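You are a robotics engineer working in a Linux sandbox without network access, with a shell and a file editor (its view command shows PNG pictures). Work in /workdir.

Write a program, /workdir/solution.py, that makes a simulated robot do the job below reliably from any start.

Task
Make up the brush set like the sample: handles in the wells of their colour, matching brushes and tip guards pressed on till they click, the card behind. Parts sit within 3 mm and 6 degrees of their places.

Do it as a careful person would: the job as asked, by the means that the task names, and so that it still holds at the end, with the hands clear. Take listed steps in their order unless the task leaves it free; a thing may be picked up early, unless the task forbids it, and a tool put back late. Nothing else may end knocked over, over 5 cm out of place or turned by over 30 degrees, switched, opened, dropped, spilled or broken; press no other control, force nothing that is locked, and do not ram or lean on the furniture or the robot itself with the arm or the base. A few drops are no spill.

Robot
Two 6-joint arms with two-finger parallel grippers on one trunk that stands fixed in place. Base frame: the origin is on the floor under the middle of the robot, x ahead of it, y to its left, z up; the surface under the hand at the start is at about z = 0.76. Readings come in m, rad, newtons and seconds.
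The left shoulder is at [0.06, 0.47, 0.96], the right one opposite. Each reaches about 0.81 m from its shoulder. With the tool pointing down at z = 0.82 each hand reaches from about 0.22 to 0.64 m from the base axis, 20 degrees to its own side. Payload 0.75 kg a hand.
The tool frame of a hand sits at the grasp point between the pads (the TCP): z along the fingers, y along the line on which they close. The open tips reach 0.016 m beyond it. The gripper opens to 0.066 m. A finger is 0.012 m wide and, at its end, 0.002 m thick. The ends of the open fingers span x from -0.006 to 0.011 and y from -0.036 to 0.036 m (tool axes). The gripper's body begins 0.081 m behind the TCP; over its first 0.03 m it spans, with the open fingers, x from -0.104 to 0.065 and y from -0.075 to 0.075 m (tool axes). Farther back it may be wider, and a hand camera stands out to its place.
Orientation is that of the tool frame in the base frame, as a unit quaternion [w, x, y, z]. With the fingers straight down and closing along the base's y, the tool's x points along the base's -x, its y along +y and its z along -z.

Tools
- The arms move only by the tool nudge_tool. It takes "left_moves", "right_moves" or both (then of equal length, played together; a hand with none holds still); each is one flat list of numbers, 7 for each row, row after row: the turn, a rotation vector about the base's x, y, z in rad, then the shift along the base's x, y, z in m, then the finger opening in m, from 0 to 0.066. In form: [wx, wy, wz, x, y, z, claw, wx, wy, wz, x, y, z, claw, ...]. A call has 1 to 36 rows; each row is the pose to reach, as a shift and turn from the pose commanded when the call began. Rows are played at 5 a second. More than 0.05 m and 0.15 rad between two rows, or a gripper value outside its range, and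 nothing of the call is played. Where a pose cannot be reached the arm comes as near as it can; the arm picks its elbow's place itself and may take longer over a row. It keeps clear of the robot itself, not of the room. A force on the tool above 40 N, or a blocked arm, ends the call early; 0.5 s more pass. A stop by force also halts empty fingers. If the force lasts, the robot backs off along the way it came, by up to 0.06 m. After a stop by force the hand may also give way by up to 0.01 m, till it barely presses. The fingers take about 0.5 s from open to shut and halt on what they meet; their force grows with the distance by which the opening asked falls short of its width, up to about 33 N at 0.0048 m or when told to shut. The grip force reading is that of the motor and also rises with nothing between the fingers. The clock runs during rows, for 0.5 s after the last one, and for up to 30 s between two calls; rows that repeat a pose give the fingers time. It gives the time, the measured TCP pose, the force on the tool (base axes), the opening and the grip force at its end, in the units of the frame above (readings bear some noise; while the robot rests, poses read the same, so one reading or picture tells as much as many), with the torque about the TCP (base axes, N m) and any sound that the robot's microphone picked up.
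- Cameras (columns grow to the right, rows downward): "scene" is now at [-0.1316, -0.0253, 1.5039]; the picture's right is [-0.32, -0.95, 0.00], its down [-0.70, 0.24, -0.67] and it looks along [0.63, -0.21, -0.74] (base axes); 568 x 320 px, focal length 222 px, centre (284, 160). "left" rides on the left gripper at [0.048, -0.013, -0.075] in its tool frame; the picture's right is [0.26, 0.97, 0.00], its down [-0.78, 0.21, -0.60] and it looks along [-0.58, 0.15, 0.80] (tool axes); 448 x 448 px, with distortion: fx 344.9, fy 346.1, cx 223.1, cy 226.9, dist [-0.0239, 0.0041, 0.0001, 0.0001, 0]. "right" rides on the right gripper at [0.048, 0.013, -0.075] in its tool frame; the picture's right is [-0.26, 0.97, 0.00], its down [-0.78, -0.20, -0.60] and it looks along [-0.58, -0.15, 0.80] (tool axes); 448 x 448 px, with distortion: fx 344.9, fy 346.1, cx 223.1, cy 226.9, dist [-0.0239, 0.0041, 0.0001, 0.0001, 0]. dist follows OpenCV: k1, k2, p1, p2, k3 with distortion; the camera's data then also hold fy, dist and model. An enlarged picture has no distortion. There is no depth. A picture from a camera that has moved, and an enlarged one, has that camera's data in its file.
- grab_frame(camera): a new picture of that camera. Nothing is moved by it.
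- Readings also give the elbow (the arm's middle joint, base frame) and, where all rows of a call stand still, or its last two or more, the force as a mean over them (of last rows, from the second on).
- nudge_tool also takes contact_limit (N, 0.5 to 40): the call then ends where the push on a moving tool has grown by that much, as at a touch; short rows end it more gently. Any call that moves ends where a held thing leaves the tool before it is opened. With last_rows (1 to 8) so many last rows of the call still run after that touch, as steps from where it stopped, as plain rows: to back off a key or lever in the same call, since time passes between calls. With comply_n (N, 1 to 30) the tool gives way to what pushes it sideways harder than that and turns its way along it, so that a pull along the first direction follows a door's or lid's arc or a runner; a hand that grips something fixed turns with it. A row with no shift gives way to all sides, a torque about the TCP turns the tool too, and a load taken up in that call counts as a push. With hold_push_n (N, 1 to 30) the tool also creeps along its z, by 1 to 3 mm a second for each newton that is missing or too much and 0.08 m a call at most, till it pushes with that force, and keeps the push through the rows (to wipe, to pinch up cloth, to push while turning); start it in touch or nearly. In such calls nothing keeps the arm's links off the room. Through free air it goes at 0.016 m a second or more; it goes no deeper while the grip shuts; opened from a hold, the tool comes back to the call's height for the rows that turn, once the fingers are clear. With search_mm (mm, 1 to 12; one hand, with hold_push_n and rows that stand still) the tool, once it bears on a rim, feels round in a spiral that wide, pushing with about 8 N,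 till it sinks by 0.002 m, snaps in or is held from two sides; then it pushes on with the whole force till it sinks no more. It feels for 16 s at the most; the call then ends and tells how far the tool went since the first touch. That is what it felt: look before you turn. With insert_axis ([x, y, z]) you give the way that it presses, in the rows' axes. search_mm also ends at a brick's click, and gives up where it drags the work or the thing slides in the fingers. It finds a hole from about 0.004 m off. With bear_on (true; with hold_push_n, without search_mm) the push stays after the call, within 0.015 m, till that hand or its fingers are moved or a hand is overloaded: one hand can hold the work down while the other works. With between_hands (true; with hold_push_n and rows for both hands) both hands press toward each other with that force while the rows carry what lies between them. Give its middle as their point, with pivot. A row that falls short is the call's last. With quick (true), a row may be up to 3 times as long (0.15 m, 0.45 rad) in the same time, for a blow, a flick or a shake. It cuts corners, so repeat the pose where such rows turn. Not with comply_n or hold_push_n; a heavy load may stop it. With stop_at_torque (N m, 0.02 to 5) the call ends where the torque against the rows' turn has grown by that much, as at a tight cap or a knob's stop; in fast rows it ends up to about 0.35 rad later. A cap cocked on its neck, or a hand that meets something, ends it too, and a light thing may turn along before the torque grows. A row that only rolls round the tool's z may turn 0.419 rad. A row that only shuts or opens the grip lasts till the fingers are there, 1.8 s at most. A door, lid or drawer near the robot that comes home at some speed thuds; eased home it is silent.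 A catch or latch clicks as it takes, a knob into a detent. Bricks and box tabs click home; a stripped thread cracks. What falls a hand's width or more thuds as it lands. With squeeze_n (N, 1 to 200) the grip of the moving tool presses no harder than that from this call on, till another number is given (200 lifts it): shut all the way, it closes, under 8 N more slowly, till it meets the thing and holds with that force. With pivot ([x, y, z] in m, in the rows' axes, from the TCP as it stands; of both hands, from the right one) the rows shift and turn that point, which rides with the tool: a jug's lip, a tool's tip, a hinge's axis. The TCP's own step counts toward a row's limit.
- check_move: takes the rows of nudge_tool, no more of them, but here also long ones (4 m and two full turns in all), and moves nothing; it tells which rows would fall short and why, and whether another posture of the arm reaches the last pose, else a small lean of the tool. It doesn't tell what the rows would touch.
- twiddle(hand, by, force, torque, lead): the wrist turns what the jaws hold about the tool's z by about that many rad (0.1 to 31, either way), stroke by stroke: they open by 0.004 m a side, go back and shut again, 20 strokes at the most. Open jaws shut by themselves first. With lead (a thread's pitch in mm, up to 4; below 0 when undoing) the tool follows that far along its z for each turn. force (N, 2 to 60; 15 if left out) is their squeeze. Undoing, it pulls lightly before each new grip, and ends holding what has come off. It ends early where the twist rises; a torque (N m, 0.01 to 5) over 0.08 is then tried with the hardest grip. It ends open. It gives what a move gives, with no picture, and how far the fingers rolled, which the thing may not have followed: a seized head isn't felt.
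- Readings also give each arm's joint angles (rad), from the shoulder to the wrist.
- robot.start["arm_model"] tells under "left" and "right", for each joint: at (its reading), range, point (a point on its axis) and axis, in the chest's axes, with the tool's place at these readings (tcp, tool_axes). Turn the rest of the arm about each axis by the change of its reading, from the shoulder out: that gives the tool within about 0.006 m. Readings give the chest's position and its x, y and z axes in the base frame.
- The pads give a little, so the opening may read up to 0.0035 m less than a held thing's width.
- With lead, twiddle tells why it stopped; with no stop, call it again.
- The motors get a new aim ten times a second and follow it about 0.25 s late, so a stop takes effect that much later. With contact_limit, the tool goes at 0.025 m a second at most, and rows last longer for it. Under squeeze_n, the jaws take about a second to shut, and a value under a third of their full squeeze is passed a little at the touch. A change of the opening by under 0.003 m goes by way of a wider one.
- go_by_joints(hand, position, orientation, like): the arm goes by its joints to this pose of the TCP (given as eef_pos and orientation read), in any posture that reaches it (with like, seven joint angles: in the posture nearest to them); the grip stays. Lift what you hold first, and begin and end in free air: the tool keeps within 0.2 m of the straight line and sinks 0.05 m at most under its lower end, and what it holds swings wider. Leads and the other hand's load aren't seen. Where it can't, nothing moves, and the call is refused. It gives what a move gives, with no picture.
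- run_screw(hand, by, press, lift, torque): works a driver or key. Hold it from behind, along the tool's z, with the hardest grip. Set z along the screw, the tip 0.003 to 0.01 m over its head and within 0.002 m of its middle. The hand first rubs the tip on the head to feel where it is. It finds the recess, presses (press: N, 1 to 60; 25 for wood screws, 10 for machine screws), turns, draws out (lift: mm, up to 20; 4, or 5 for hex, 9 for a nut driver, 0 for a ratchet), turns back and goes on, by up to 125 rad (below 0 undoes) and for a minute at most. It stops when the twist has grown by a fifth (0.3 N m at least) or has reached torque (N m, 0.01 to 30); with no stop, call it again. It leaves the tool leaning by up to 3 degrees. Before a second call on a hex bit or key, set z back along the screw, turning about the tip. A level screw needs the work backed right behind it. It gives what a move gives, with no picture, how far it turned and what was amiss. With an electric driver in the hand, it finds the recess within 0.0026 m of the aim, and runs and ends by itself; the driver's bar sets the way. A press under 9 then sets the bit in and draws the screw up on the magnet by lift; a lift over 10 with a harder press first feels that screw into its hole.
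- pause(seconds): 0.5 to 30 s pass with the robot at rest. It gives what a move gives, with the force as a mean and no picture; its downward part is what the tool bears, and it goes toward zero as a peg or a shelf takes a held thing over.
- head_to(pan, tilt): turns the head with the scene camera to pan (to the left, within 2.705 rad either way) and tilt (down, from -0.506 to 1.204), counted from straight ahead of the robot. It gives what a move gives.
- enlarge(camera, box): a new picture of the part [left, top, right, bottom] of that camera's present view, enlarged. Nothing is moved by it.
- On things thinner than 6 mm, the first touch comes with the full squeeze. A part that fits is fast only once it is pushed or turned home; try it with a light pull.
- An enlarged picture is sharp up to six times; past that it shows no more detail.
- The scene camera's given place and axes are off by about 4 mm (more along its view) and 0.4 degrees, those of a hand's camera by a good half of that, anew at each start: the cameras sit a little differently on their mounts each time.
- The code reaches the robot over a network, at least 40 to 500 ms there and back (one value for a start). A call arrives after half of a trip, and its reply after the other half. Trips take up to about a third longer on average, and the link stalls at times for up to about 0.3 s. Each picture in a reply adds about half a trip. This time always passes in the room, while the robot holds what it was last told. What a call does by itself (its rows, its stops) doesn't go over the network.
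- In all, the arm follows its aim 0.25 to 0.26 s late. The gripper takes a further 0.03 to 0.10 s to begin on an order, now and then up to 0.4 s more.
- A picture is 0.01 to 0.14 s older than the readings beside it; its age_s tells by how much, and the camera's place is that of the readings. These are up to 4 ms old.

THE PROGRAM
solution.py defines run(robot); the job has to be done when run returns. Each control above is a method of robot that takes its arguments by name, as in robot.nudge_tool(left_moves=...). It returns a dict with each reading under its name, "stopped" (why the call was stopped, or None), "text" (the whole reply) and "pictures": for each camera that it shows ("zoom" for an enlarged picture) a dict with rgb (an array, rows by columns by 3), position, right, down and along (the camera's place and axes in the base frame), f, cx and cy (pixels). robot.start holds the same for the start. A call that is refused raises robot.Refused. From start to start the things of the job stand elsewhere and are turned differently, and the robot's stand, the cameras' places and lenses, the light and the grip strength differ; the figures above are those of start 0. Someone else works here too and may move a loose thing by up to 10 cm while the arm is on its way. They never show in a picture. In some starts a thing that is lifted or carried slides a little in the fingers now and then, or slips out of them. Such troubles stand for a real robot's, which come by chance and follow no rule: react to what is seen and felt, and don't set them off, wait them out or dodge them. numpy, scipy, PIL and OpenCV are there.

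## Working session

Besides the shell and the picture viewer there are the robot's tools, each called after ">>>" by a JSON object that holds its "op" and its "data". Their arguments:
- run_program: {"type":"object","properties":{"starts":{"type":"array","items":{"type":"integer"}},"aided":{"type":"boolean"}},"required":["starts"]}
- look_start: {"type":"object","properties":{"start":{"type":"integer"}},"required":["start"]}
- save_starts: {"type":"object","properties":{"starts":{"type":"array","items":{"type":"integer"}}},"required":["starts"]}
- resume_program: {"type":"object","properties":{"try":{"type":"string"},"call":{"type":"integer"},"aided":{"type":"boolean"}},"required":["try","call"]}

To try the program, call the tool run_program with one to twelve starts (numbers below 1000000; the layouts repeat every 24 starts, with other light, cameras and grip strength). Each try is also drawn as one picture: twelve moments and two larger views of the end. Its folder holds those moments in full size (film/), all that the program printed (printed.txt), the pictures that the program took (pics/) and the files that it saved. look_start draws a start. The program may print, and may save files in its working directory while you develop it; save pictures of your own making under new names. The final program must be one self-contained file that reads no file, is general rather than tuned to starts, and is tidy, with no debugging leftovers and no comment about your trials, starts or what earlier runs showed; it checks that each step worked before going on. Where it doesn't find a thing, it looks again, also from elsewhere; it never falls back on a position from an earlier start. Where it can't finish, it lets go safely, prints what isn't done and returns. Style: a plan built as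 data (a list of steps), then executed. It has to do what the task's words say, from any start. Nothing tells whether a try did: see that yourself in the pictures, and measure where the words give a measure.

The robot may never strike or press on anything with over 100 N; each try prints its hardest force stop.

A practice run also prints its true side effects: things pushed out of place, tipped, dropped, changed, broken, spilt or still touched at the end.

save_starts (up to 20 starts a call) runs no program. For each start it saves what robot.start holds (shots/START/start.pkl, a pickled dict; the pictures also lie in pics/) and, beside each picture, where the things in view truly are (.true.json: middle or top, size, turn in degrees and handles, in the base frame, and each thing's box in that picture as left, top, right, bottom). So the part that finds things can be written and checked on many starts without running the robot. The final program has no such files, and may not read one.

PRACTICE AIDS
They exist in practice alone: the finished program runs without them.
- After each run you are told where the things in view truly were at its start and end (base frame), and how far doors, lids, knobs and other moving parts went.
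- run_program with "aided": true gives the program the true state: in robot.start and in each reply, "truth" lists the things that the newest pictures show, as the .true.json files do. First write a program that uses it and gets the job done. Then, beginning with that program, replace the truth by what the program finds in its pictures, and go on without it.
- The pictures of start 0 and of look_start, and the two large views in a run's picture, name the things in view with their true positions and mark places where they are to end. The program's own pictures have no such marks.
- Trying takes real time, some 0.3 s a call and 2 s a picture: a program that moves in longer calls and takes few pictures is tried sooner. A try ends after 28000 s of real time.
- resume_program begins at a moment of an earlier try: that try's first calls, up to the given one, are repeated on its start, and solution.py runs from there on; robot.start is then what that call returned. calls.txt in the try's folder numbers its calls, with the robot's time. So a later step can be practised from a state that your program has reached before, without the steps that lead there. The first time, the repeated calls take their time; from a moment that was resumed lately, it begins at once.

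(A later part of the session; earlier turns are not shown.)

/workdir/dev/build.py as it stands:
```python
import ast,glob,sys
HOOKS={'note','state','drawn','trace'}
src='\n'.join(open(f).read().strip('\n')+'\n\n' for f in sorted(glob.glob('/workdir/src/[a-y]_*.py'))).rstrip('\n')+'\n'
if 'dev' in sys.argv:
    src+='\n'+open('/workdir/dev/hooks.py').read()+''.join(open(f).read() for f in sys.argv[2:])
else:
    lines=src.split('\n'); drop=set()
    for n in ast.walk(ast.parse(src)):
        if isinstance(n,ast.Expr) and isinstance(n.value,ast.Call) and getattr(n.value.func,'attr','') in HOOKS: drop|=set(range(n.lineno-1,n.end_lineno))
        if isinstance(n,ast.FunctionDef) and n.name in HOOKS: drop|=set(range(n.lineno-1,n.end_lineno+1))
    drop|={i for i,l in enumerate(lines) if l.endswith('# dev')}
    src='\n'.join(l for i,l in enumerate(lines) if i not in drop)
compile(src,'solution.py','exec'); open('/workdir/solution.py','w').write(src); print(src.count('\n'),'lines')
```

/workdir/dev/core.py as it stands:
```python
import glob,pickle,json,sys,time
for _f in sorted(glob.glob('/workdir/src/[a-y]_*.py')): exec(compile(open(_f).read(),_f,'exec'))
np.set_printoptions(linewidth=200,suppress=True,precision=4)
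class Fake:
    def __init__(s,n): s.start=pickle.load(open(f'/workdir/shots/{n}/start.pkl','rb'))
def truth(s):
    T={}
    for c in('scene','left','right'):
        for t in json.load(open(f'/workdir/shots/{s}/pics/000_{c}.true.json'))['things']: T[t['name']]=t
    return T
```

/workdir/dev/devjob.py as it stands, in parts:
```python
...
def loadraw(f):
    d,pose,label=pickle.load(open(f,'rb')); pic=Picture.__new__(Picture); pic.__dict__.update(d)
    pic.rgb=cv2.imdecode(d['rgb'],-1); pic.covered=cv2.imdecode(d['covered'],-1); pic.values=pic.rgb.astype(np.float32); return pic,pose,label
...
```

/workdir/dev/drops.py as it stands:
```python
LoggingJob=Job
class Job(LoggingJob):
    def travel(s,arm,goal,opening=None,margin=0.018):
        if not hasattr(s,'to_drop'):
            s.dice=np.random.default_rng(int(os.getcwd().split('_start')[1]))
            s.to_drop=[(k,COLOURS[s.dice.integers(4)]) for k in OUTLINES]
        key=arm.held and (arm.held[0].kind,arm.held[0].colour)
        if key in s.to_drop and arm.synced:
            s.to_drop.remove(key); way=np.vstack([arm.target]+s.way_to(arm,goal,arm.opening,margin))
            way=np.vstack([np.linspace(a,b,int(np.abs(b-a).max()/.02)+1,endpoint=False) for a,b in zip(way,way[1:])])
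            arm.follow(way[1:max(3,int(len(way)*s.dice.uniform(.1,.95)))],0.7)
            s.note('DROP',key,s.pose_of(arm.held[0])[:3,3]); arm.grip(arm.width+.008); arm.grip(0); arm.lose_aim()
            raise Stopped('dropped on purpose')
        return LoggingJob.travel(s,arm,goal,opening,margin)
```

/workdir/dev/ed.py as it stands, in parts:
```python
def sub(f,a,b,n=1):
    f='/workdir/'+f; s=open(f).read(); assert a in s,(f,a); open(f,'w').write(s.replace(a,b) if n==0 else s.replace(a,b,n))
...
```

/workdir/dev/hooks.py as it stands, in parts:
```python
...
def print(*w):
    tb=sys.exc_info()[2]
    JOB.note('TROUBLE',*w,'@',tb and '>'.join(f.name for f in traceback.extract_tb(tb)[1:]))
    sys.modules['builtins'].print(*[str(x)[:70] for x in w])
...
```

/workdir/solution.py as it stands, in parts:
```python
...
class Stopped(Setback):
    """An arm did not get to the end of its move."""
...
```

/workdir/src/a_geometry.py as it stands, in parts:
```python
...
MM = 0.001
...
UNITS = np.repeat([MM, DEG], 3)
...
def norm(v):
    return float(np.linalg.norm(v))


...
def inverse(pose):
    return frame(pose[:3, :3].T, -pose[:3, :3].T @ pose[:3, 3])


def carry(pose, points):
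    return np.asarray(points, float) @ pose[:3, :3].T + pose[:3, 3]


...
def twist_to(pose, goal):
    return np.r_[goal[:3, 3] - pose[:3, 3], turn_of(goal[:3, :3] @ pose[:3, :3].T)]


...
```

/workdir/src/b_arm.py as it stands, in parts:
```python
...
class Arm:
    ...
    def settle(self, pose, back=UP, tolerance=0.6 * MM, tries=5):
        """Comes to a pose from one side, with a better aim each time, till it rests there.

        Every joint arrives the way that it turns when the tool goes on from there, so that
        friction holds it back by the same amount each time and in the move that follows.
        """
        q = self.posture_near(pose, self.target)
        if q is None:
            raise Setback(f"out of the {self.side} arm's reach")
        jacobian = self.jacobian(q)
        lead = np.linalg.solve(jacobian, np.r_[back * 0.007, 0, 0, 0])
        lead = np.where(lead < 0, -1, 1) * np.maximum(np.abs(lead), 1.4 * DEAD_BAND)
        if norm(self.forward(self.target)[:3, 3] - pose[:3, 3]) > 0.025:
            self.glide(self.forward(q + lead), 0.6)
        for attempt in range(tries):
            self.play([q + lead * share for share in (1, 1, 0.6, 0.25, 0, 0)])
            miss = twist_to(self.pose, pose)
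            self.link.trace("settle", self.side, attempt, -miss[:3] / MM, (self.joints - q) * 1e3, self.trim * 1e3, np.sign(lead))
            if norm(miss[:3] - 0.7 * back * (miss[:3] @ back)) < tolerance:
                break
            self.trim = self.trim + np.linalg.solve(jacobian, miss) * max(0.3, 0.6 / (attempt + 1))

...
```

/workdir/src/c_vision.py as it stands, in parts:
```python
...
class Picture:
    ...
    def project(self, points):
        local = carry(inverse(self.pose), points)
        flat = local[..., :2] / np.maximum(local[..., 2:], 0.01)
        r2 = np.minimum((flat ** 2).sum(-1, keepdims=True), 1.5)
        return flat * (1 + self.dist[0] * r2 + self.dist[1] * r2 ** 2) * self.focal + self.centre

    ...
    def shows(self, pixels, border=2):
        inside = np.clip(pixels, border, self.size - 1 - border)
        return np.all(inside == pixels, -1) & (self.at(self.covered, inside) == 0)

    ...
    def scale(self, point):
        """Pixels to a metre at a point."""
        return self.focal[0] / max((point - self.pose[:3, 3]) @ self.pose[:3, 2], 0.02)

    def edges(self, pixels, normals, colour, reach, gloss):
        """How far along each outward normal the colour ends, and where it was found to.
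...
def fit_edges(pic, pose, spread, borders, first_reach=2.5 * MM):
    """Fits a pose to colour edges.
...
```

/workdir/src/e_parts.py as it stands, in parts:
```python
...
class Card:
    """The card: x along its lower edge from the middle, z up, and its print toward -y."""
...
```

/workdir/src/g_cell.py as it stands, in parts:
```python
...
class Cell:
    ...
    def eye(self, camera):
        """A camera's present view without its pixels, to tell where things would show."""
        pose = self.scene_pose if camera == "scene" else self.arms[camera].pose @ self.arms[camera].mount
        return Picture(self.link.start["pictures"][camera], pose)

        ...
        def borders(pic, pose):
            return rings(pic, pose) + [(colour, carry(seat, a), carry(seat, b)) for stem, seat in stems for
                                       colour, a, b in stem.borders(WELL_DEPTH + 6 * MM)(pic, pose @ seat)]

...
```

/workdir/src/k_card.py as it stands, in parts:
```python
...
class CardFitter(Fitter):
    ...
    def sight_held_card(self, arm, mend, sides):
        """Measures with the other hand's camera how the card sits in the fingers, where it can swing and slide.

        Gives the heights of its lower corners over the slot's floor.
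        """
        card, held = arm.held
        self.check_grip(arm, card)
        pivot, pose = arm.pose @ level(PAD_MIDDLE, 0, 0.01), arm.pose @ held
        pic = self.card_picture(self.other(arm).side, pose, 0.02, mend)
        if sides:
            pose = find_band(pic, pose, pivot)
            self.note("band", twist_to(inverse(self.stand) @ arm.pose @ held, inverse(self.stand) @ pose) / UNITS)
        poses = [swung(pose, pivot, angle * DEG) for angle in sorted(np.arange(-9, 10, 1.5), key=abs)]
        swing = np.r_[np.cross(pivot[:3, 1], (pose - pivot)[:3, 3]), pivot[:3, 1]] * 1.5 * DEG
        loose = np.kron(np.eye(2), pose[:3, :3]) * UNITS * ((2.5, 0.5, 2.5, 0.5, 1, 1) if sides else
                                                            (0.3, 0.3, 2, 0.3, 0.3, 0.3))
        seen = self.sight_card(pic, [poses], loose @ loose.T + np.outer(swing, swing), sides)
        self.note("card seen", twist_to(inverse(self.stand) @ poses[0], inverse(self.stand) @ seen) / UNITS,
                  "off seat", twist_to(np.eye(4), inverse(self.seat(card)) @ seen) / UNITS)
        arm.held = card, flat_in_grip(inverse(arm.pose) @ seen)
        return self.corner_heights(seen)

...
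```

View /workdir/v.png

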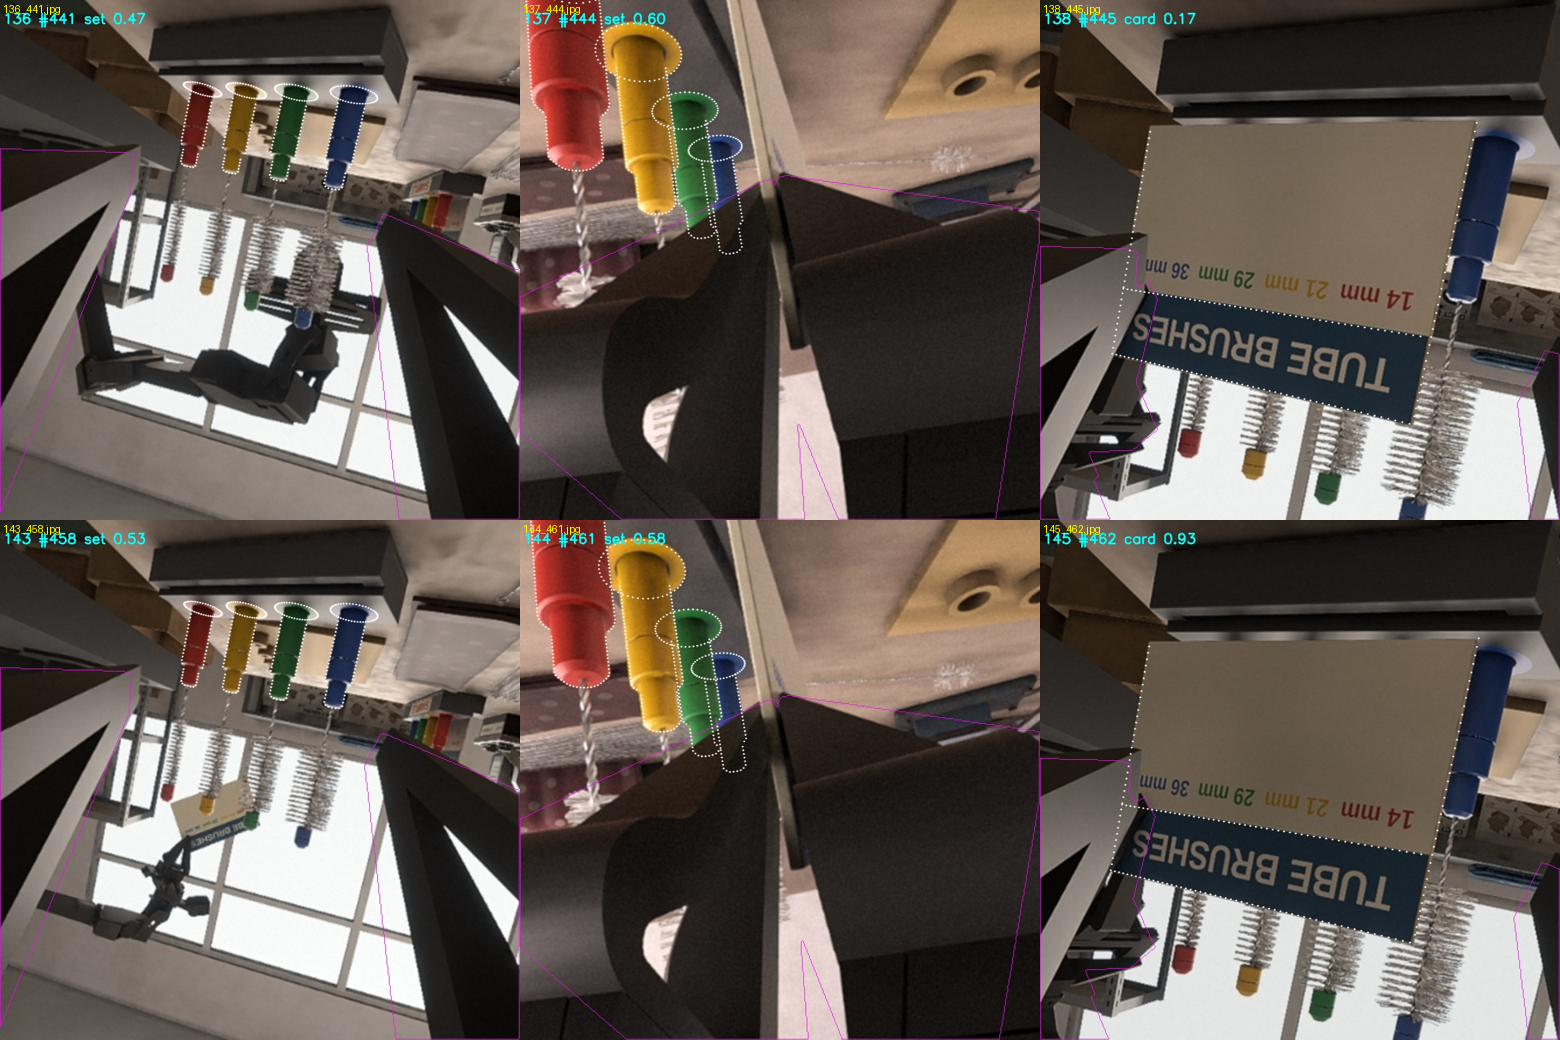

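```bash
cd /workdir/dev; cat > t59.py <<'E'
from devjob import *
card=Card(); card.sunk=0
pic,pose,l=loadraw('/workdir/runs/026_start119/raw/138_445.pkl')
b=card.borders(True)
for sd in ((2.5,.5,2.5,.5,1,1),(2.5,1.5,2.5,.5,1,1),(2.5,3,2.5,1,1,1)):
    loose=np.kron(np.eye(2),pose[:3,:3])*UNITS*sd
    for r in (1.5,2.5):
        p,_,s=fit_edges(pic,pose,loose@loose.T,b,r*MM); print(sd,r,s,twist_to(np.eye(4),inverse(pose)@p)/UNITS)
(_,here,there),=b(pic,pose)
px=pic.project(carry(pose,here)); al=pic.project(carry(pose,there))-px; n=al[:,::-1]*[1,-1]/np.linalg.norm(al,axis=1)[:,None]
o,f=pic.edges(px+al/2,n,None,4,1); s=pic.shows(px,4)
print(np.round(o[s],1)[::3], pic.scale(pose[:3,3]))
E
python3 t59.py
```

```text
(2.5, 0.5, 2.5, 0.5, 1, 1) 1.5 0.29605263157894735 [ 0.2104  0.2576  0.0049 -0.1396  0.0036  0.0625]
(2.5, 0.5, 2.5, 0.5, 1, 1) 2.5 0.3026315789473684 [ 0.2095  0.2584  0.0051 -0.1299  0.0039  0.0615]
(2.5, 1.5, 2.5, 0.5, 1, 1) 1.5 0.8300653594771242 [ 0.9296  1.3526  0.0199 -0.1329 -0.0064  0.2997]
(2.5, 1.5, 2.5, 0.5, 1, 1) 2.5 0.8366013071895425 [ 0.9331  1.3569  0.0208 -0.1307 -0.006   0.3011]
(2.5, 3, 2.5, 1, 1, 1) 1.5 0.9210526315789473 [ 1.476   2.1664  0.034  -0.1446 -0.0075  0.4814]
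(2.5, 3, 2.5, 1, 1, 1) 2.5 0.9144736842105263 [ 1.4782  2.1686  0.0358 -0.1557 -0.0089  0.4831]
[ 0.4  1.   1.2  0.9  1.1  1.1 -2.2  0.9  1.1 -2.2 -2.  -2.   0.2  1.2  1.   1.1  1.2  0.9  1.   1.   1.2  0.9  1.   0.9  1.3  0.8  1.   1.1  0.9  0.9  0.8  1.   1.   1.1  1.   0.9  0.9  0.9  0.9
  1.   1.   1.1  1.   1.   1.1  1.1  1.2  1.1  1.1  1.   1.2] 1980.5979191472147
```

```bash
cd /workdir/dev; cat > e31.py <<'E'
from ed import *
sub('src/k_card.py','((2.5, 0.5, 2.5, 0.5, 1, 1) if sides else','((2.5, 1.5, 2.5, 0.5, 1, 1) if sides else')
sub('src/b_arm.py','''            if norm(miss[:3] - 0.7 * back * (miss[:3] @ back)) < tolerance:
''','''            if norm(miss[:3]) > 0.015:
                raise Stopped(f"something holds the {self.side} arm up")
            if norm(miss[:3] - 0.7 * back * (miss[:3] @ back)) < tolerance:
''')
E
python3 e31.py; python3 build.py; python3 lint.py; awk 'length>118' ../solution.py; cp ../solution.py solution_027_clean.py; python3 build.py dev drops.py
```

```text
2436 lines
unused def run 2415
default never overridden __init__ outlines
2567 lines
```

>>> {"op": "run_program", "data": {"starts": [140,141,142,143,144,145,146,147]}}

```text
start 140: the program ran to its end; ended at 1249 s after 654 calls; force stops 4, the hardest at 42 N; side effects: none; picture: runs/027_start140/film.png
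truly, at the start (base frame, m): empty brush stand middle [0.394, -0.132, 0.778], turned -108.0 degrees; red handle middle [0.463, 0.123, 0.809], turned -92.0 degrees; yellow handle middle [0.467, 0.231, 0.809], turned -92.0 degrees; green handle middle [0.461, 0.069, 0.809], turned -92.0 degrees; blue handle middle [0.465, 0.177, 0.809], turned -92.0 degrees; header card middle [0.469, -0.421, 0.826], turned -88.0 degrees; thin nylon brush middle [0.358, -0.397, 0.837], turned -88.0 degrees; red tip guard middle [0.366, 0.073, 0.777], turned -92.0 degrees; slim nylon brush middle [0.361, -0.505, 0.837], turned -88.0 degrees; yellow tip guard middle [0.382, 0.17, 0.777], turned -141.0 degrees; medium nylon brush middle [0.357, -0.343, 0.837], turned -88.0 degrees; thick nylon brush middle [0.36, -0.451, 0.837], turned -88.0 degrees; blue tip guard middle [0.368, 0.127, 0.777], turned -92.0 degrees; handle board middle [0.419, 0.152, 0.77], turned -92.0 degrees; bench drawer middle [0.408, -0.07, 0.669], slid to 0.0 (shut 0.0, open 0.25); brush board middle [0.409, -0.422, 0.772], turned -88.0 degrees
truly, at the end (base frame, m): empty brush stand middle [0.394, -0.132, 0.778], turned -108.0 degrees; red handle middle [0.406, -0.061, 0.808], turned -60.0 degrees; yellow handle middle [0.391, -0.106, 0.808], turned -125.0 degrees; green handle middle [0.375, -0.152, 0.808], turned -77.0 degrees; blue handle middle [0.361, -0.197, 0.808], turned 158.0 degrees; header card middle [0.414, -0.138, 0.825], turned -108.0 degrees; thin nylon brush middle [0.406, -0.061, 0.901], turned -172.0 degrees; red tip guard middle [0.405, -0.061, 0.968], turned -101.0 degrees; slim nylon brush middle [0.391, -0.106, 0.901], turned 165.0 degrees; yellow tip guard middle [0.391, -0.106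, 0.968], turned -130.0 degrees; medium nylon brush middle [0.375, -0.152, 0.901], turned -132.0 degrees; green tip guard middle [0.375, -0.152, 0.968], turned -75.0 degrees; thick nylon brush middle [0.361, -0.197, 0.901], turned -94.0 degrees; blue tip guard middle [0.361, -0.197, 0.968], turned -111.0 degrees; brush board middle [0.401, -0.415, 0.772], turned -88.0 degrees
truly, parts that move: bench drawer slides from 0 (shut) to 250 (open) mm: 0 at the start, 0 to 0 on the way, 0 at the end; green start button slides from 0 (shut) to 3 (open) mm: -0 at the start, -0 to -0 on the way, -0 at the end; twister power switch turns from -11 (shut) to 11 (open) degrees: 11 at the start, 11 to 11 on the way, 11 at the end; hook spindle turns from 0 (shut) to 360 (open) degrees: 0 at the start, 0 to 0 on the way, 0 at the end; white clamp lever turns from 0 (shut) to 60 (open) degrees: 0 at the start, 0 to 0 on the way, 0 at the end; clamp jaw slides from 0 (shut) to 8 (open) mm: 0 at the start, 0 to 0 on the way, 0 at the end; taped feeder weight slides from 50 (shut) to 158 (open) mm: 49.4 at the start, 49.4 to 49.4 on the way, 49.4 at the end; black feeder lever turns from 0 (shut) to 8 (open) degrees: -0 at the start, -0 to -0 on the way, -0 at the end
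dropped on purpose
the stand is not where it was
the stand is not where it was
dropped on purpose
the green brush is not in the hand as it should be
the green brush is not in the hand as it should be
the right arm was stopped: stopped in row 6 (right hand): the held thi
the right arm was stopped: stopped in row 4 (right hand): the force on
the right arm was stopped: stopped in row 5 (right hand): the force on
the right arm was stopped: stopped in row 5 (right hand): the force on
the right arm was stopped: stopped in row 4 (right hand): the force on
dropped on purpose

start 141: the program ran to its end; ended at 777 s after 450 calls; force stops 2, the hardest at 51 N; side effects: none; picture: runs/027_start141/film.png
truly, at the start (base frame, m): empty brush stand middle [0.406, -0.187, 0.778], turned -99.0 degrees; red handle middle [0.41, 0.046, 0.809], turned -100.0 degrees; yellow handle middle [0.43, 0.153, 0.809], turned -100.0 degrees; green handle middle [0.401, -0.007, 0.809], turned -100.0 degrees; blue handle middle [0.42, 0.099, 0.809], turned -100.0 degrees; header card middle [0.441, -0.48, 0.826], turned -103.0 degrees; thin nylon brush middle [0.34, -0.428, 0.837], turned -103.0 degrees; slim nylon brush middle [0.316, -0.533, 0.837], turned -103.0 degrees; medium nylon brush middle [0.353, -0.376, 0.837], turned -103.0 degrees; thick nylon brush middle [0.328, -0.481, 0.837], turned -103.0 degrees; brush board middle [0.383, -0.466, 0.772], turned -103.0 degrees; bristle hank middle [0.568, 0.335, 0.774], turned -90.0 degrees; paper band middle [0.568, 0.335, 0.774], turned -90.0 degrees; cup lid middle [0.695, 0.367, 0.884], turned -90.0 degrees; bristle hank middle [0.55, 0.272, 0.774], turned -20.0 degrees; paper band middle [0.55, 0.272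, 0.774], turned -20.0 degrees
truly, at the end (base frame, m): empty brush stand middle [0.406, -0.187, 0.778], turned -99.0 degrees; red handle middle [0.407, -0.115, 0.808], turned -99.0 degrees; yellow handle middle [0.399, -0.162, 0.808], turned -98.0 degrees; green handle middle [0.391, -0.208, 0.808], turned -118.0 degrees; blue handle middle [0.383, -0.257, 0.808], turned -50.0 degrees; header card middle [0.435, -0.48, 0.826], turned -101.0 degrees; thin nylon brush middle [0.407, -0.115, 0.901], turned 179.0 degrees; slim nylon brush middle [0.399, -0.162, 0.901], turned 163.0 degrees; medium nylon brush middle [0.371, -0.426, 0.783], turned -4.0 degrees; thick nylon brush middle [0.383, -0.257, 0.901], turned -108.0 degrees; brush board middle [0.379, -0.47, 0.772], turned -101.0 degrees
truly, parts that move: blue rod lock knob turns from 0 (shut) to 120 (open) degrees: -0 at the start, -0 to -0 on the way, -0 at the end; bench drawer slides from 0 (shut) to 250 (open) mm: 0 at the start, 0 to 0 on the way, 0 at the end; black feeder lever turns from 0 (shut) to 8 (open) degrees: -0 at the start, -0 to -0 on the way, -0 at the end; green start button slides from 0 (shut) to 3 (open) mm: -0 at the start, -0 to -0 on the way, -0 at the end; hook spindle turns from 0 (shut) to 360 (open) degrees: 0 at the start, 0 to 0 on the way, 0 at the end; white clamp lever turns from 0 (shut) to 60 (open) degrees: 0 at the start, 0 to 0 on the way, 0 at the end
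dropped on purpose
dropped on purpose
the green brush is not in the hand as it should be
the green brush is not in the hand as it should be
something holds the right arm up
the right arm was stopped: stopped in row 6 (right hand): the held thi
the right arm was stopped: stopped in row 4 (right hand): the force on
the right arm was stopped: stopped in row 4 (right hand): the force on
no hand can get at the green brush
no hand can get at the green brush
no hand can get at the green brush
no hand can get at the green brush
no hand can get at the green brush
no hand can get at the green brush
no hand can get at the green brush
no hand can get at the green brush
not done: press the brushes into the handles
not done: press the tip guards onto the brushes
not done: stand the card in the slot behind them

start 142: the program ran to its end; ended at 599 s after 327 calls; force stops 0; side effects: none; picture: runs/027_start142/film.png
truly, at the start (base frame, m): empty brush stand middle [0.365, -0.063, 0.778], turned 138.0 degrees; red handle middle [0.459, 0.148, 0.809], turned -94.0 degrees; yellow handle middle [0.467, 0.255, 0.809], turned -94.0 degrees; green handle middle [0.455, 0.094, 0.809], turned -94.0 degrees; blue handle middle [0.463, 0.201, 0.809], turned -94.0 degrees; header card middle [0.442, -0.366, 0.826], turned -89.0 degrees; thin nylon brush middle [0.331, -0.341, 0.837], turned -89.0 degrees; red tip guard middle [0.36, 0.101, 0.777], turned -94.0 degrees; slim nylon brush middle [0.334, -0.449, 0.837], turned -89.0 degrees; yellow tip guard middle [0.368, 0.208, 0.777], turned -94.0 degrees; medium nylon brush middle [0.33, -0.287, 0.837], turned -89.0 degrees; green tip guard middle [0.38, 0.247, 0.777], turned 175.0 degrees; thick nylon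 brush middle [0.333, -0.395, 0.837], turned -89.0 degrees; blue tip guard middle [0.364, 0.155, 0.777], turned -94.0 degrees; handle board middle [0.416, 0.178, 0.77], turned -94.0 degrees; brush board middle [0.382, -0.367, 0.772], turned -89.0 degrees
truly, at the end (base frame, m): empty brush stand middle [0.365, -0.063, 0.778], turned 138.0 degrees; red handle middle [0.337, 0.031, 0.77], turned -109.0 degrees; yellow handle middle [0.39, -0.071, 0.808], turned -76.0 degrees; green handle middle [0.355, -0.039, 0.808], turned -106.0 degrees; blue handle middle [0.319, -0.007, 0.808], turned -86.0 degrees; header card middle [0.442, -0.366, 0.826], turned -89.0 degrees; thin nylon brush middle [0.331, -0.341, 0.837], turned -89.0 degrees; red tip guard middle [0.358, 0.104, 0.777], turned -94.0 degrees; slim nylon brush middle [0.334, -0.449, 0.837], turned -89.0 degrees; medium nylon brush middle [0.33, -0.287, 0.837], turned -89.0 degrees; thick nylon brush middle [0.333, -0.395, 0.837], turned -89.0 degrees
truly, parts that move: bench drawer slides from 0 (shut) to 250 (open) mm: 0 at the start, 0 to 0 on the way, 0 at the end; black feeder lever turns from 0 (shut) to 8 (open) degrees: -0 at the start, -0 to -0 on the way, -0 at the end; picker slide slides from 0 (shut) to 22 (open) mm: -0 at the start, -0 to -0 on the way, -0 at the end; white clamp lever turns from 0 (shut) to 60 (open) degrees: 0 at the start, 0 to 0 on the way, 0 at the end; blue rod lock knob turns from 0 (shut) to 120 (open) degrees: -0 at the start, -0 to -0 on the way, -0 at the end
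dropped on purpose
no hand can get at the red handle
no hand can get at the red handle
no hand can get at the red handle
no hand can get at the red handle
no hand can get at the red handle
no hand can get at the red handle
no hand can get at the red handle
no hand can get at the red handle
no hand can get at the red handle
no hand can get at the red handle
no hand can get at the red handle
no hand can get at the red handle
no hand can get at the red handle
no hand can get at the red handle
no hand can get at the red handle
not done: put the handles into the wells of their colour
not done: press the brushes into the handles
not done: press the tip guards onto the brushes
not done: stand the card in the slot behind them

start 143: the program ran to its end; ended at 1009 s after 509 calls; force stops 0; side effects: none; picture: runs/027_start143/film.png
truly, at the start (base frame, m): empty brush stand middle [0.433, -0.134, 0.778], turned 21.0 degrees; red handle middle [0.47, 0.104, 0.809], turned -86.0 degrees; yellow handle middle [0.462, 0.212, 0.809], turned -86.0 degrees; green handle middle [0.475, 0.05, 0.809], turned -86.0 degrees; blue handle middle [0.466, 0.158, 0.809], turned -86.0 degrees; header card middle [0.502, -0.4, 0.826], turned -90.0 degrees; thin nylon brush middle [0.392, -0.374, 0.837], turned -90.0 degrees; red tip guard middle [0.38, 0.043, 0.777], turned -86.0 degrees; slim nylon brush middle [0.392, -0.482, 0.837], turned -90.0 degrees; yellow tip guard middle [0.372, 0.151, 0.777], turned -86.0 degrees; medium nylon brush middle [0.391, -0.32, 0.837], turned -90.0 degrees; green tip guard middle [0.367, 0.205, 0.777], turned -86.0 degrees; thick nylon brush middle [0.392, -0.428, 0.837], turned -90.0 degrees; blue tip guard middle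 [0.39, 0.114, 0.777], turned 132.0 degrees; handle board middle [0.423, 0.128, 0.77], turned -86.0 degrees; brush board middle [0.442, -0.401, 0.772], turned -90.0 degrees
truly, at the end (base frame, m): empty brush stand middle [0.433, -0.134, 0.778], turned 21.0 degrees; red handle middle [0.37, -0.17, 0.808], turned -6.0 degrees; yellow handle middle [0.414, -0.153, 0.808], turned -163.0 degrees; green handle middle [0.46, -0.136, 0.808], turned -135.0 degrees; blue handle middle [0.504, -0.119, 0.808], turned -143.0 degrees; header card middle [0.425, -0.115, 0.825], turned 21.0 degrees; thin nylon brush middle [0.37, -0.17, 0.901], turned -53.0 degrees; red tip guard middle [0.37, -0.17, 0.968], turned -105.0 degrees; slim nylon brush middle [0.414, -0.153, 0.901], turned 68.0 degrees; yellow tip guard middle [0.414, -0.153, 0.968], turned -115.0 degrees; medium nylon brush middle [0.46, -0.136, 0.901], turned 30.0 degrees; green tip guard middle [0.46, -0.136, 0.968], turned -39.0 degrees; thick nylon brush middle [0.504, -0.119, 0.901], turned 35.0 degrees; blue tip guard middle [0.504, -0.119, 0.968], turned 104.0 degrees
truly, parts that move: bench drawer slides from 0 (shut) to 250 (open) mm: 0 at the start, 0 to 0 on the way, 0 at the end; black feeder lever turns from 0 (shut) to 8 (open) degrees: -0 at the start, -0 to -0 on the way, -0 at the end; blue rod lock knob turns from 0 (shut) to 120 (open) degrees: -0 at the start, -0 to -0 on the way, -0 at the end; picker slide slides from 0 (shut) to 22 (open) mm: -0 at the start, -0 to -0 on the way, -0 at the end; green start button slides from 0 (shut) to 3 (open) mm: -0 at the start, -0 to -0 on the way, -0 at the end
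dropped on purpose
dropped on purpose
dropped on purpose

start 144: the program ran to its end; ended at 1077 s after 603 calls; force stops 0; side effects: none; picture: runs/027_start144/film.png
truly, at the start (base frame, m): empty brush stand middle [0.407, -0.147, 0.778], turned 155.0 degrees; red handle middle [0.454, 0.103, 0.809], turned -90.0 degrees; yellow handle middle [0.455, 0.211, 0.809], turned -90.0 degrees; green handle middle [0.454, 0.049, 0.809], turned -90.0 degrees; blue handle middle [0.455, 0.157, 0.809], turned -90.0 degrees; header card middle [0.501, -0.406, 0.826], turned -82.0 degrees; thin nylon brush middle [0.389, -0.395, 0.837], turned -82.0 degrees; red tip guard middle [0.365, 0.065, 0.777], turned 93.0 degrees; slim nylon brush middle [0.403, -0.502, 0.837], turned -82.0 degrees; yellow tip guard middle [0.379, 0.172, 0.777], turned -46.0 degrees; medium nylon brush middle [0.381, -0.341, 0.837], turned -82.0 degrees; green tip guard middle [0.36, 0.211, 0.777], turned -90.0 degrees; thick nylon brush middle [0.396, -0.448, 0.837], turned -82.0 degrees; blue tip guard middle [0.359, 0.103, 0.777], turned -90.0 degrees; handle board middle [0.41, 0.13, 0.77], turned -90.0 degrees; brush board middle [0.442, -0.415, 0.772], turned -82.0 degrees
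truly, at the end (base frame, m): empty brush stand middle [0.407, -0.147, 0.778], turned 155.0 degrees; red handle middle [0.477, -0.166, 0.808], turned -74.0 degrees; yellow handle middle [0.434, -0.146, 0.808], turned 20.0 degrees; green handle middle [0.39, -0.126, 0.808], turned -19.0 degrees; blue handle middle [0.346, -0.106, 0.808], turned -74.0 degrees; header card middle [0.398, -0.165, 0.825], turned 155.0 degrees; thin nylon brush middle [0.477, -0.166, 0.901], turned -8.0 degrees; red tip guard middle [0.477, -0.166, 0.968], turned 69.0 degrees; slim nylon brush middle [0.434, -0.146, 0.901], turned -48.0 degrees; yellow tip guard middle [0.434, -0.146, 0.968], turned -32.0 degrees; medium nylon brush middle [0.39, -0.126, 0.901], turned -15.0 degrees; green tip guard middle [0.39, -0.126, 0.968], turned -24.0 degrees; thick nylon brush middle [0.346, -0.106, 0.901], turned -33.0 degrees; blue tip guard middle [0.346, -0.106, 0.968], turned -91.0 degrees
truly, parts that move: bench drawer slides from 0 (shut) to 250 (open) mm: 0 at the start, 0 to 0 on the way, 0 at the end; black feeder lever turns from 0 (shut) to 8 (open) degrees: -0 at the start, -0 to -0 on the way, -0 at the end; taped feeder weight slides from 50 (shut) to 158 (open) mm: 49.4 at the start, 49.4 to 49.4 on the way, 49.4 at the end
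dropped on purpose
the yellow handle is not where it seemed to be
dropped on purpose
the blue brush is not in the hand as it should be
the blue brush is not in the hand as it should be
the right arm was stopped: stopped in row 3 (right hand): the held thi
the right arm was stopped: stopped in row 6 (right hand): the held thi
dropped on purpose

start 145: the program ran to its end; ended at 858 s after 528 calls; force stops 0; side effects: none; picture: runs/027_start145/film.png
truly, at the start (base frame, m): empty brush stand middle [0.444, -0.119, 0.778], turned -42.0 degrees; red handle middle [0.469, 0.091, 0.809], turned -89.0 degrees; yellow handle middle [0.467, 0.199, 0.809], turned -89.0 degrees; green handle middle [0.47, 0.037, 0.809], turned -89.0 degrees; blue handle middle [0.468, 0.145, 0.809], turned -89.0 degrees; header card middle [0.461, -0.378, 0.826], turned -91.0 degrees; thin nylon brush middle [0.351, -0.349, 0.837], turned -91.0 degrees; red tip guard middle [0.375, 0.035, 0.777], turned -89.0 degrees; slim nylon brush middle [0.349, -0.457, 0.837], turned -91.0 degrees; yellow tip guard middle [0.373, 0.143, 0.777], turned -89.0 degrees; medium nylon brush middle [0.353, -0.295, 0.837], turned -91.0 degrees; green tip guard middle [0.372, 0.197, 0.777], turned -89.0 degrees; thick nylon brush middle [0.35, -0.403, 0.837], turned -91.0 degrees; blue tip guard middle [0.374, 0.089, 0.777], turned -89.0 degrees; handle board middle [0.424, 0.117, 0.77], turned -89.0 degrees; brush board middle [0.401, -0.377, 0.772], turned -91.0 degrees
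truly, at the end (base frame, m): empty brush stand middle [0.444, -0.119, 0.778], turned -42.0 degrees; red handle middle [0.384, -0.079, 0.808], turned -61.0 degrees; yellow handle middle [0.419, -0.111, 0.808], turned -120.0 degrees; green handle middle [0.425, -0.092, 0.836], turned -109.0 degrees; blue handle middle [0.49, -0.176, 0.808], turned -122.0 degrees; header card middle [0.461, -0.378, 0.826], turned -91.0 degrees; thin nylon brush middle [0.351, -0.349, 0.837], turned -91.0 degrees; red tip guard middle [0.374, 0.036, 0.777], turned -89.0 degrees; slim nylon brush middle [0.349, -0.457, 0.837], turned -91.0 degrees; yellow tip guard middle [0.372, 0.144, 0.777], turned -89.0 degrees; medium nylon brush middle [0.353, -0.295, 0.837], turned -91.0 degrees; green tip guard middle [0.372, 0.198, 0.777], turned -89.0 degrees; thick nylon brush middle [0.35, -0.403, 0.837], turned -91.0 degrees; blue tip guard middle [0.373, 0.09, 0.777], turned -89.0 degrees
truly, parts that move: bench drawer slides from 0 (shut) to 250 (open) mm: 0 at the start, 0 to 0 on the way, 0 at the end; black feeder lever turns from 0 (shut) to 8 (open) degrees: -0 at the start, -0 to -0 on the way, -0 at the end; blue rod lock knob turns from 0 (shut) to 120 (open) degrees: -0 at the start, -0 to -0 on the way, -0 at the end; picker slide slides from 0 (shut) to 22 (open) mm: -0 at the start, -0 to -0 on the way, -0 at the end
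dropped on purpose
the green handle is not where it was
the green handle is not where it seemed to be
the green handle is not where it seemed to be
the green handle is not where it seemed to be
the green handle is not where it seemed to be
cannot tell how the green handle rests
the green handle is not where it seemed to be
the green handle is not where it seemed to be
the green handle is not to be found
the green handle is not to be found
the green handle is not to be found
the green handle is not to be found
the green handle is not to be found
the green handle is not to be found
the green handle is not to be found
not done: put the handles into the wells of their colour
not done: press the brushes into the handles
not done: press the tip guards onto the brushes
not done: stand the card in the slot behind them

start 146: the program ran to its end; ended at 569 s after 319 calls; force stops 0; side effects: none; picture: runs/027_start146/film.png
truly, at the start (base frame, m): empty brush stand middle [0.426, -0.113, 0.778], turned -173.0 degrees; red handle middle [0.459, 0.081, 0.809], turned -89.0 degrees; yellow handle middle [0.457, 0.189, 0.809], turned -89.0 degrees; green handle middle [0.459, 0.027, 0.809], turned -89.0 degrees; blue handle middle [0.458, 0.135, 0.809], turned -89.0 degrees; header card middle [0.505, -0.402, 0.826], turned -86.0 degrees; thin nylon brush middle [0.394, -0.382, 0.837], turned -86.0 degrees; red tip guard middle [0.363, 0.014, 0.777], turned -129.0 degrees; slim nylon brush middle [0.401, -0.49, 0.837], turned -86.0 degrees; yellow tip guard middle [0.363, 0.134, 0.777], turned -89.0 degrees; medium nylon brush middle [0.391, -0.328, 0.837], turned -86.0 degrees; green tip guard middle [0.362, 0.188, 0.777], turned -89.0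 degrees; thick nylon brush middle [0.397, -0.436, 0.837], turned -86.0 degrees; blue tip guard middle [0.364, 0.08, 0.777], turned -89.0 degrees; handle board middle [0.413, 0.107, 0.77], turned -89.0 degrees; brush board middle [0.446, -0.406, 0.772], turned -86.0 degrees
truly, at the end (base frame, m): empty brush stand middle [0.426, -0.113, 0.778], turned -173.0 degrees; red handle middle [0.497, -0.093, 0.808], turned -126.0 degrees; yellow handle middle [0.448, -0.098, 0.808], turned -53.0 degrees; green handle middle [0.401, -0.104, 0.808], turned -112.0 degrees; blue handle middle [0.434, -0.067, 0.77], turned -82.0 degrees; header card middle [0.505, -0.402, 0.826], turned -86.0 degrees; thin nylon brush middle [0.394, -0.382, 0.837], turned -86.0 degrees; slim nylon brush middle [0.401, -0.49, 0.837], turned -86.0 degrees; medium nylon brush middle [0.391, -0.328, 0.837], turned -86.0 degrees; thick nylon brush middle [0.397, -0.436, 0.837], turned -86.0 degrees
truly, parts that move: bench drawer slides from 0 (shut) to 250 (open) mm: 0 at the start, 0 to 0 on the way, 0 at the end; black feeder lever turns from 0 (shut) to 8 (open) degrees: -0 at the start, -0 to -0 on the way, -0 at the end; blue rod lock knob turns from 0 (shut) to 120 (open) degrees: -0 at the start, -0 to -0 on the way, -0 at the end
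dropped on purpose
no hand can get at the blue handle
no hand can get at the blue handle
no hand can get at the blue handle
no hand can get at the blue handle
no hand can get at the blue handle
no hand can get at the blue handle
no hand can get at the blue handle
no hand can get at the blue handle
no hand can get at the blue handle
no hand can get at the blue handle
no hand can get at the blue handle
no hand can get at the blue handle
no hand can get at the blue handle
no hand can get at the blue handle
no hand can get at the blue handle
not done: put the handles into the wells of their colour
not done: press the brushes into the handles
not done: press the tip guards onto the brushes
not done: stand the card in the slot behind them

start 147: the program ran to its end; ended at 1453 s after 855 calls; force stops 0; side effects: bs guard yellow is still touched; picture: runs/027_start147/film.png
truly, at the start (base frame, m): empty brush stand middle [0.418, -0.089, 0.778], turned -172.0 degrees; red handle middle [0.478, 0.121, 0.809], turned -86.0 degrees; yellow handle middle [0.47, 0.229, 0.809], turned -86.0 degrees; green handle middle [0.482, 0.067, 0.809], turned -86.0 degrees; blue handle middle [0.474, 0.175, 0.809], turned -86.0 degrees; header card middle [0.497, -0.35, 0.826], turned -85.0 degrees; thin nylon brush middle [0.385, -0.333, 0.837], turned -85.0 degrees; red tip guard middle [0.393, 0.073, 0.777], turned -53.0 degrees; slim nylon brush middle [0.395, -0.44, 0.837], turned -85.0 degrees; yellow tip guard middle [0.379, 0.168, 0.777], turned -86.0 degrees; medium nylon brush middle [0.381, -0.279, 0.837], turned -85.0 degrees; green tip guard middle [0.375, 0.238, 0.777], turned -48.0 degrees; thick nylon brush middle [0.39, -0.386, 0.837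], turned -85.0 degrees; blue tip guard middle [0.374, 0.104, 0.777], turned 12.0 degrees; brush board middle [0.438, -0.355, 0.772], turned -85.0 degrees; handle board middle [0.431, 0.145, 0.77], turned -86.0 degrees
truly, at the end (base frame, m): empty brush stand middle [0.418, -0.089, 0.778], turned -172.0 degrees; red handle middle [0.489, -0.068, 0.808], turned -16.0 degrees; yellow handle middle [0.44, -0.075, 0.808], turned -78.0 degrees; green handle middle [0.393, -0.081, 0.808], turned -128.0 degrees; blue handle middle [0.346, -0.088, 0.808], turned -89.0 degrees; header card middle [0.5, -0.353, 0.826], turned -84.0 degrees; thin nylon brush middle [0.489, -0.068, 0.901], turned 84.0 degrees; red tip guard middle [0.489, -0.068, 0.968], turned -65.0 degrees; slim nylon brush middle [0.44, -0.075, 0.901], turned -20.0 degrees; medium nylon brush middle [0.393, -0.081, 0.901], turned -88.0 degrees; green tip guard middle [0.393, -0.081, 0.968], turned -129.0 degrees; thick nylon brush middle [0.346, -0.088, 0.901], turned 10.0 degrees; blue tip guard middle [0.346, -0.088, 0.968], turned 12.0 degrees
truly, parts that move: bench drawer slides from 0 (shut) to 250 (open) mm: 0 at the start, 0 to 0 on the way, 0 at the end; black feeder lever turns from 0 (shut) to 8 (open) degrees: -0 at the start, -0 to -0 on the way, -0 at the end; blue rod lock knob turns from 0 (shut) to 120 (open) degrees: -0 at the start, -0 to -0 on the way, -0 at the end; white clamp lever turns from 0 (shut) to 60 (open) degrees: 0 at the start, 0 to 0 on the way, 0 at the end; taped feeder weight slides from 50 (shut) to 158 (open) mm: 49.4 at the start, 49.4 to 49.4 on the way, 49.4 at the end
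dropped on purpose
dropped on purpose
the blue guard is not where it was
dropped on purpose
the yellow guard is not to be found
the yellow guard is not to be found
the yellow guard is not to be found
the yellow guard is not to be found
the yellow guard is not to be found
the yellow guard is not to be found
the yellow guard is not to be found
the yellow guard is not to be found
the yellow guard is not to be found
the yellow guard is not to be found
the yellow guard is not to be found
the yellow guard is not to be found
not done: press the tip guards onto the brushes
not done: stand the card in the slot behind them
```

```bash
cd /workdir; ls; ls dev src; python3 dev/build.py; python3 dev/lint.py; awk 'length>118' solution.py; wc solution.py; diff solution.py dev/solution_027_clean.py && echo same
```

```text
dev
lay.py
pics
runs
shots
solution.py
src
start0
v.png
v2.png
dev:
__pycache__
a.txt
b.txt
build.py
cal.pkl
colstat.py
core.py
devjob.py
drops.py
e26.py
e27.py
e28.py
e29.py
e30.py
e31.py
ed.py
ex.py
ex2.py
ex3.py
ex4.py
held_stats.py
hooks.py
kin.py
lay2.py
lg.sh
lint.py
old_j_job.txt
old_k_card.txt
refit.py
solution_024.py
solution_027_clean.py
src_bak_023
src_bak_025
stats.py
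t1.py
t10.py
t11.py
t12.py
t13.py
t14.py
t15.py
t16.py
t17.py
t18.py
t19.py
t2.py
t20.py
t21.py
t22.py
t23.py
t24.py
t25.py
t26.py
t27.py
t28.py
t29.py
t3.py
t30.py
t31.py
t32.py
t33.py
t34.py
t35.py
t36.py
t37.py
t38.py
t39.py
t4.py
t40.py
t41.py
t42.py
t43.py
t44.py
t45.py
t46.py
t47.py
t48.py
t5.py
t50.py
t51.py
t52.py
t53.py
t54.py
t55.py
t56.py
t57.py
t58.py
t59.py
t6.py
t7.py
t8.py
t9.py
tile.py
vis0.py

src:
a_geometry.py
b_arm.py
c_vision.py
d_stand.py
e_parts.py
f_room.py
g_cell.py
h_find.py
i_survey.py
j_job.py
k_card.py
l_plan.py
2436 lines
unused def run 2415
default never overridden __init__ outlines
  2436  15082 121388 solution.py
same
```

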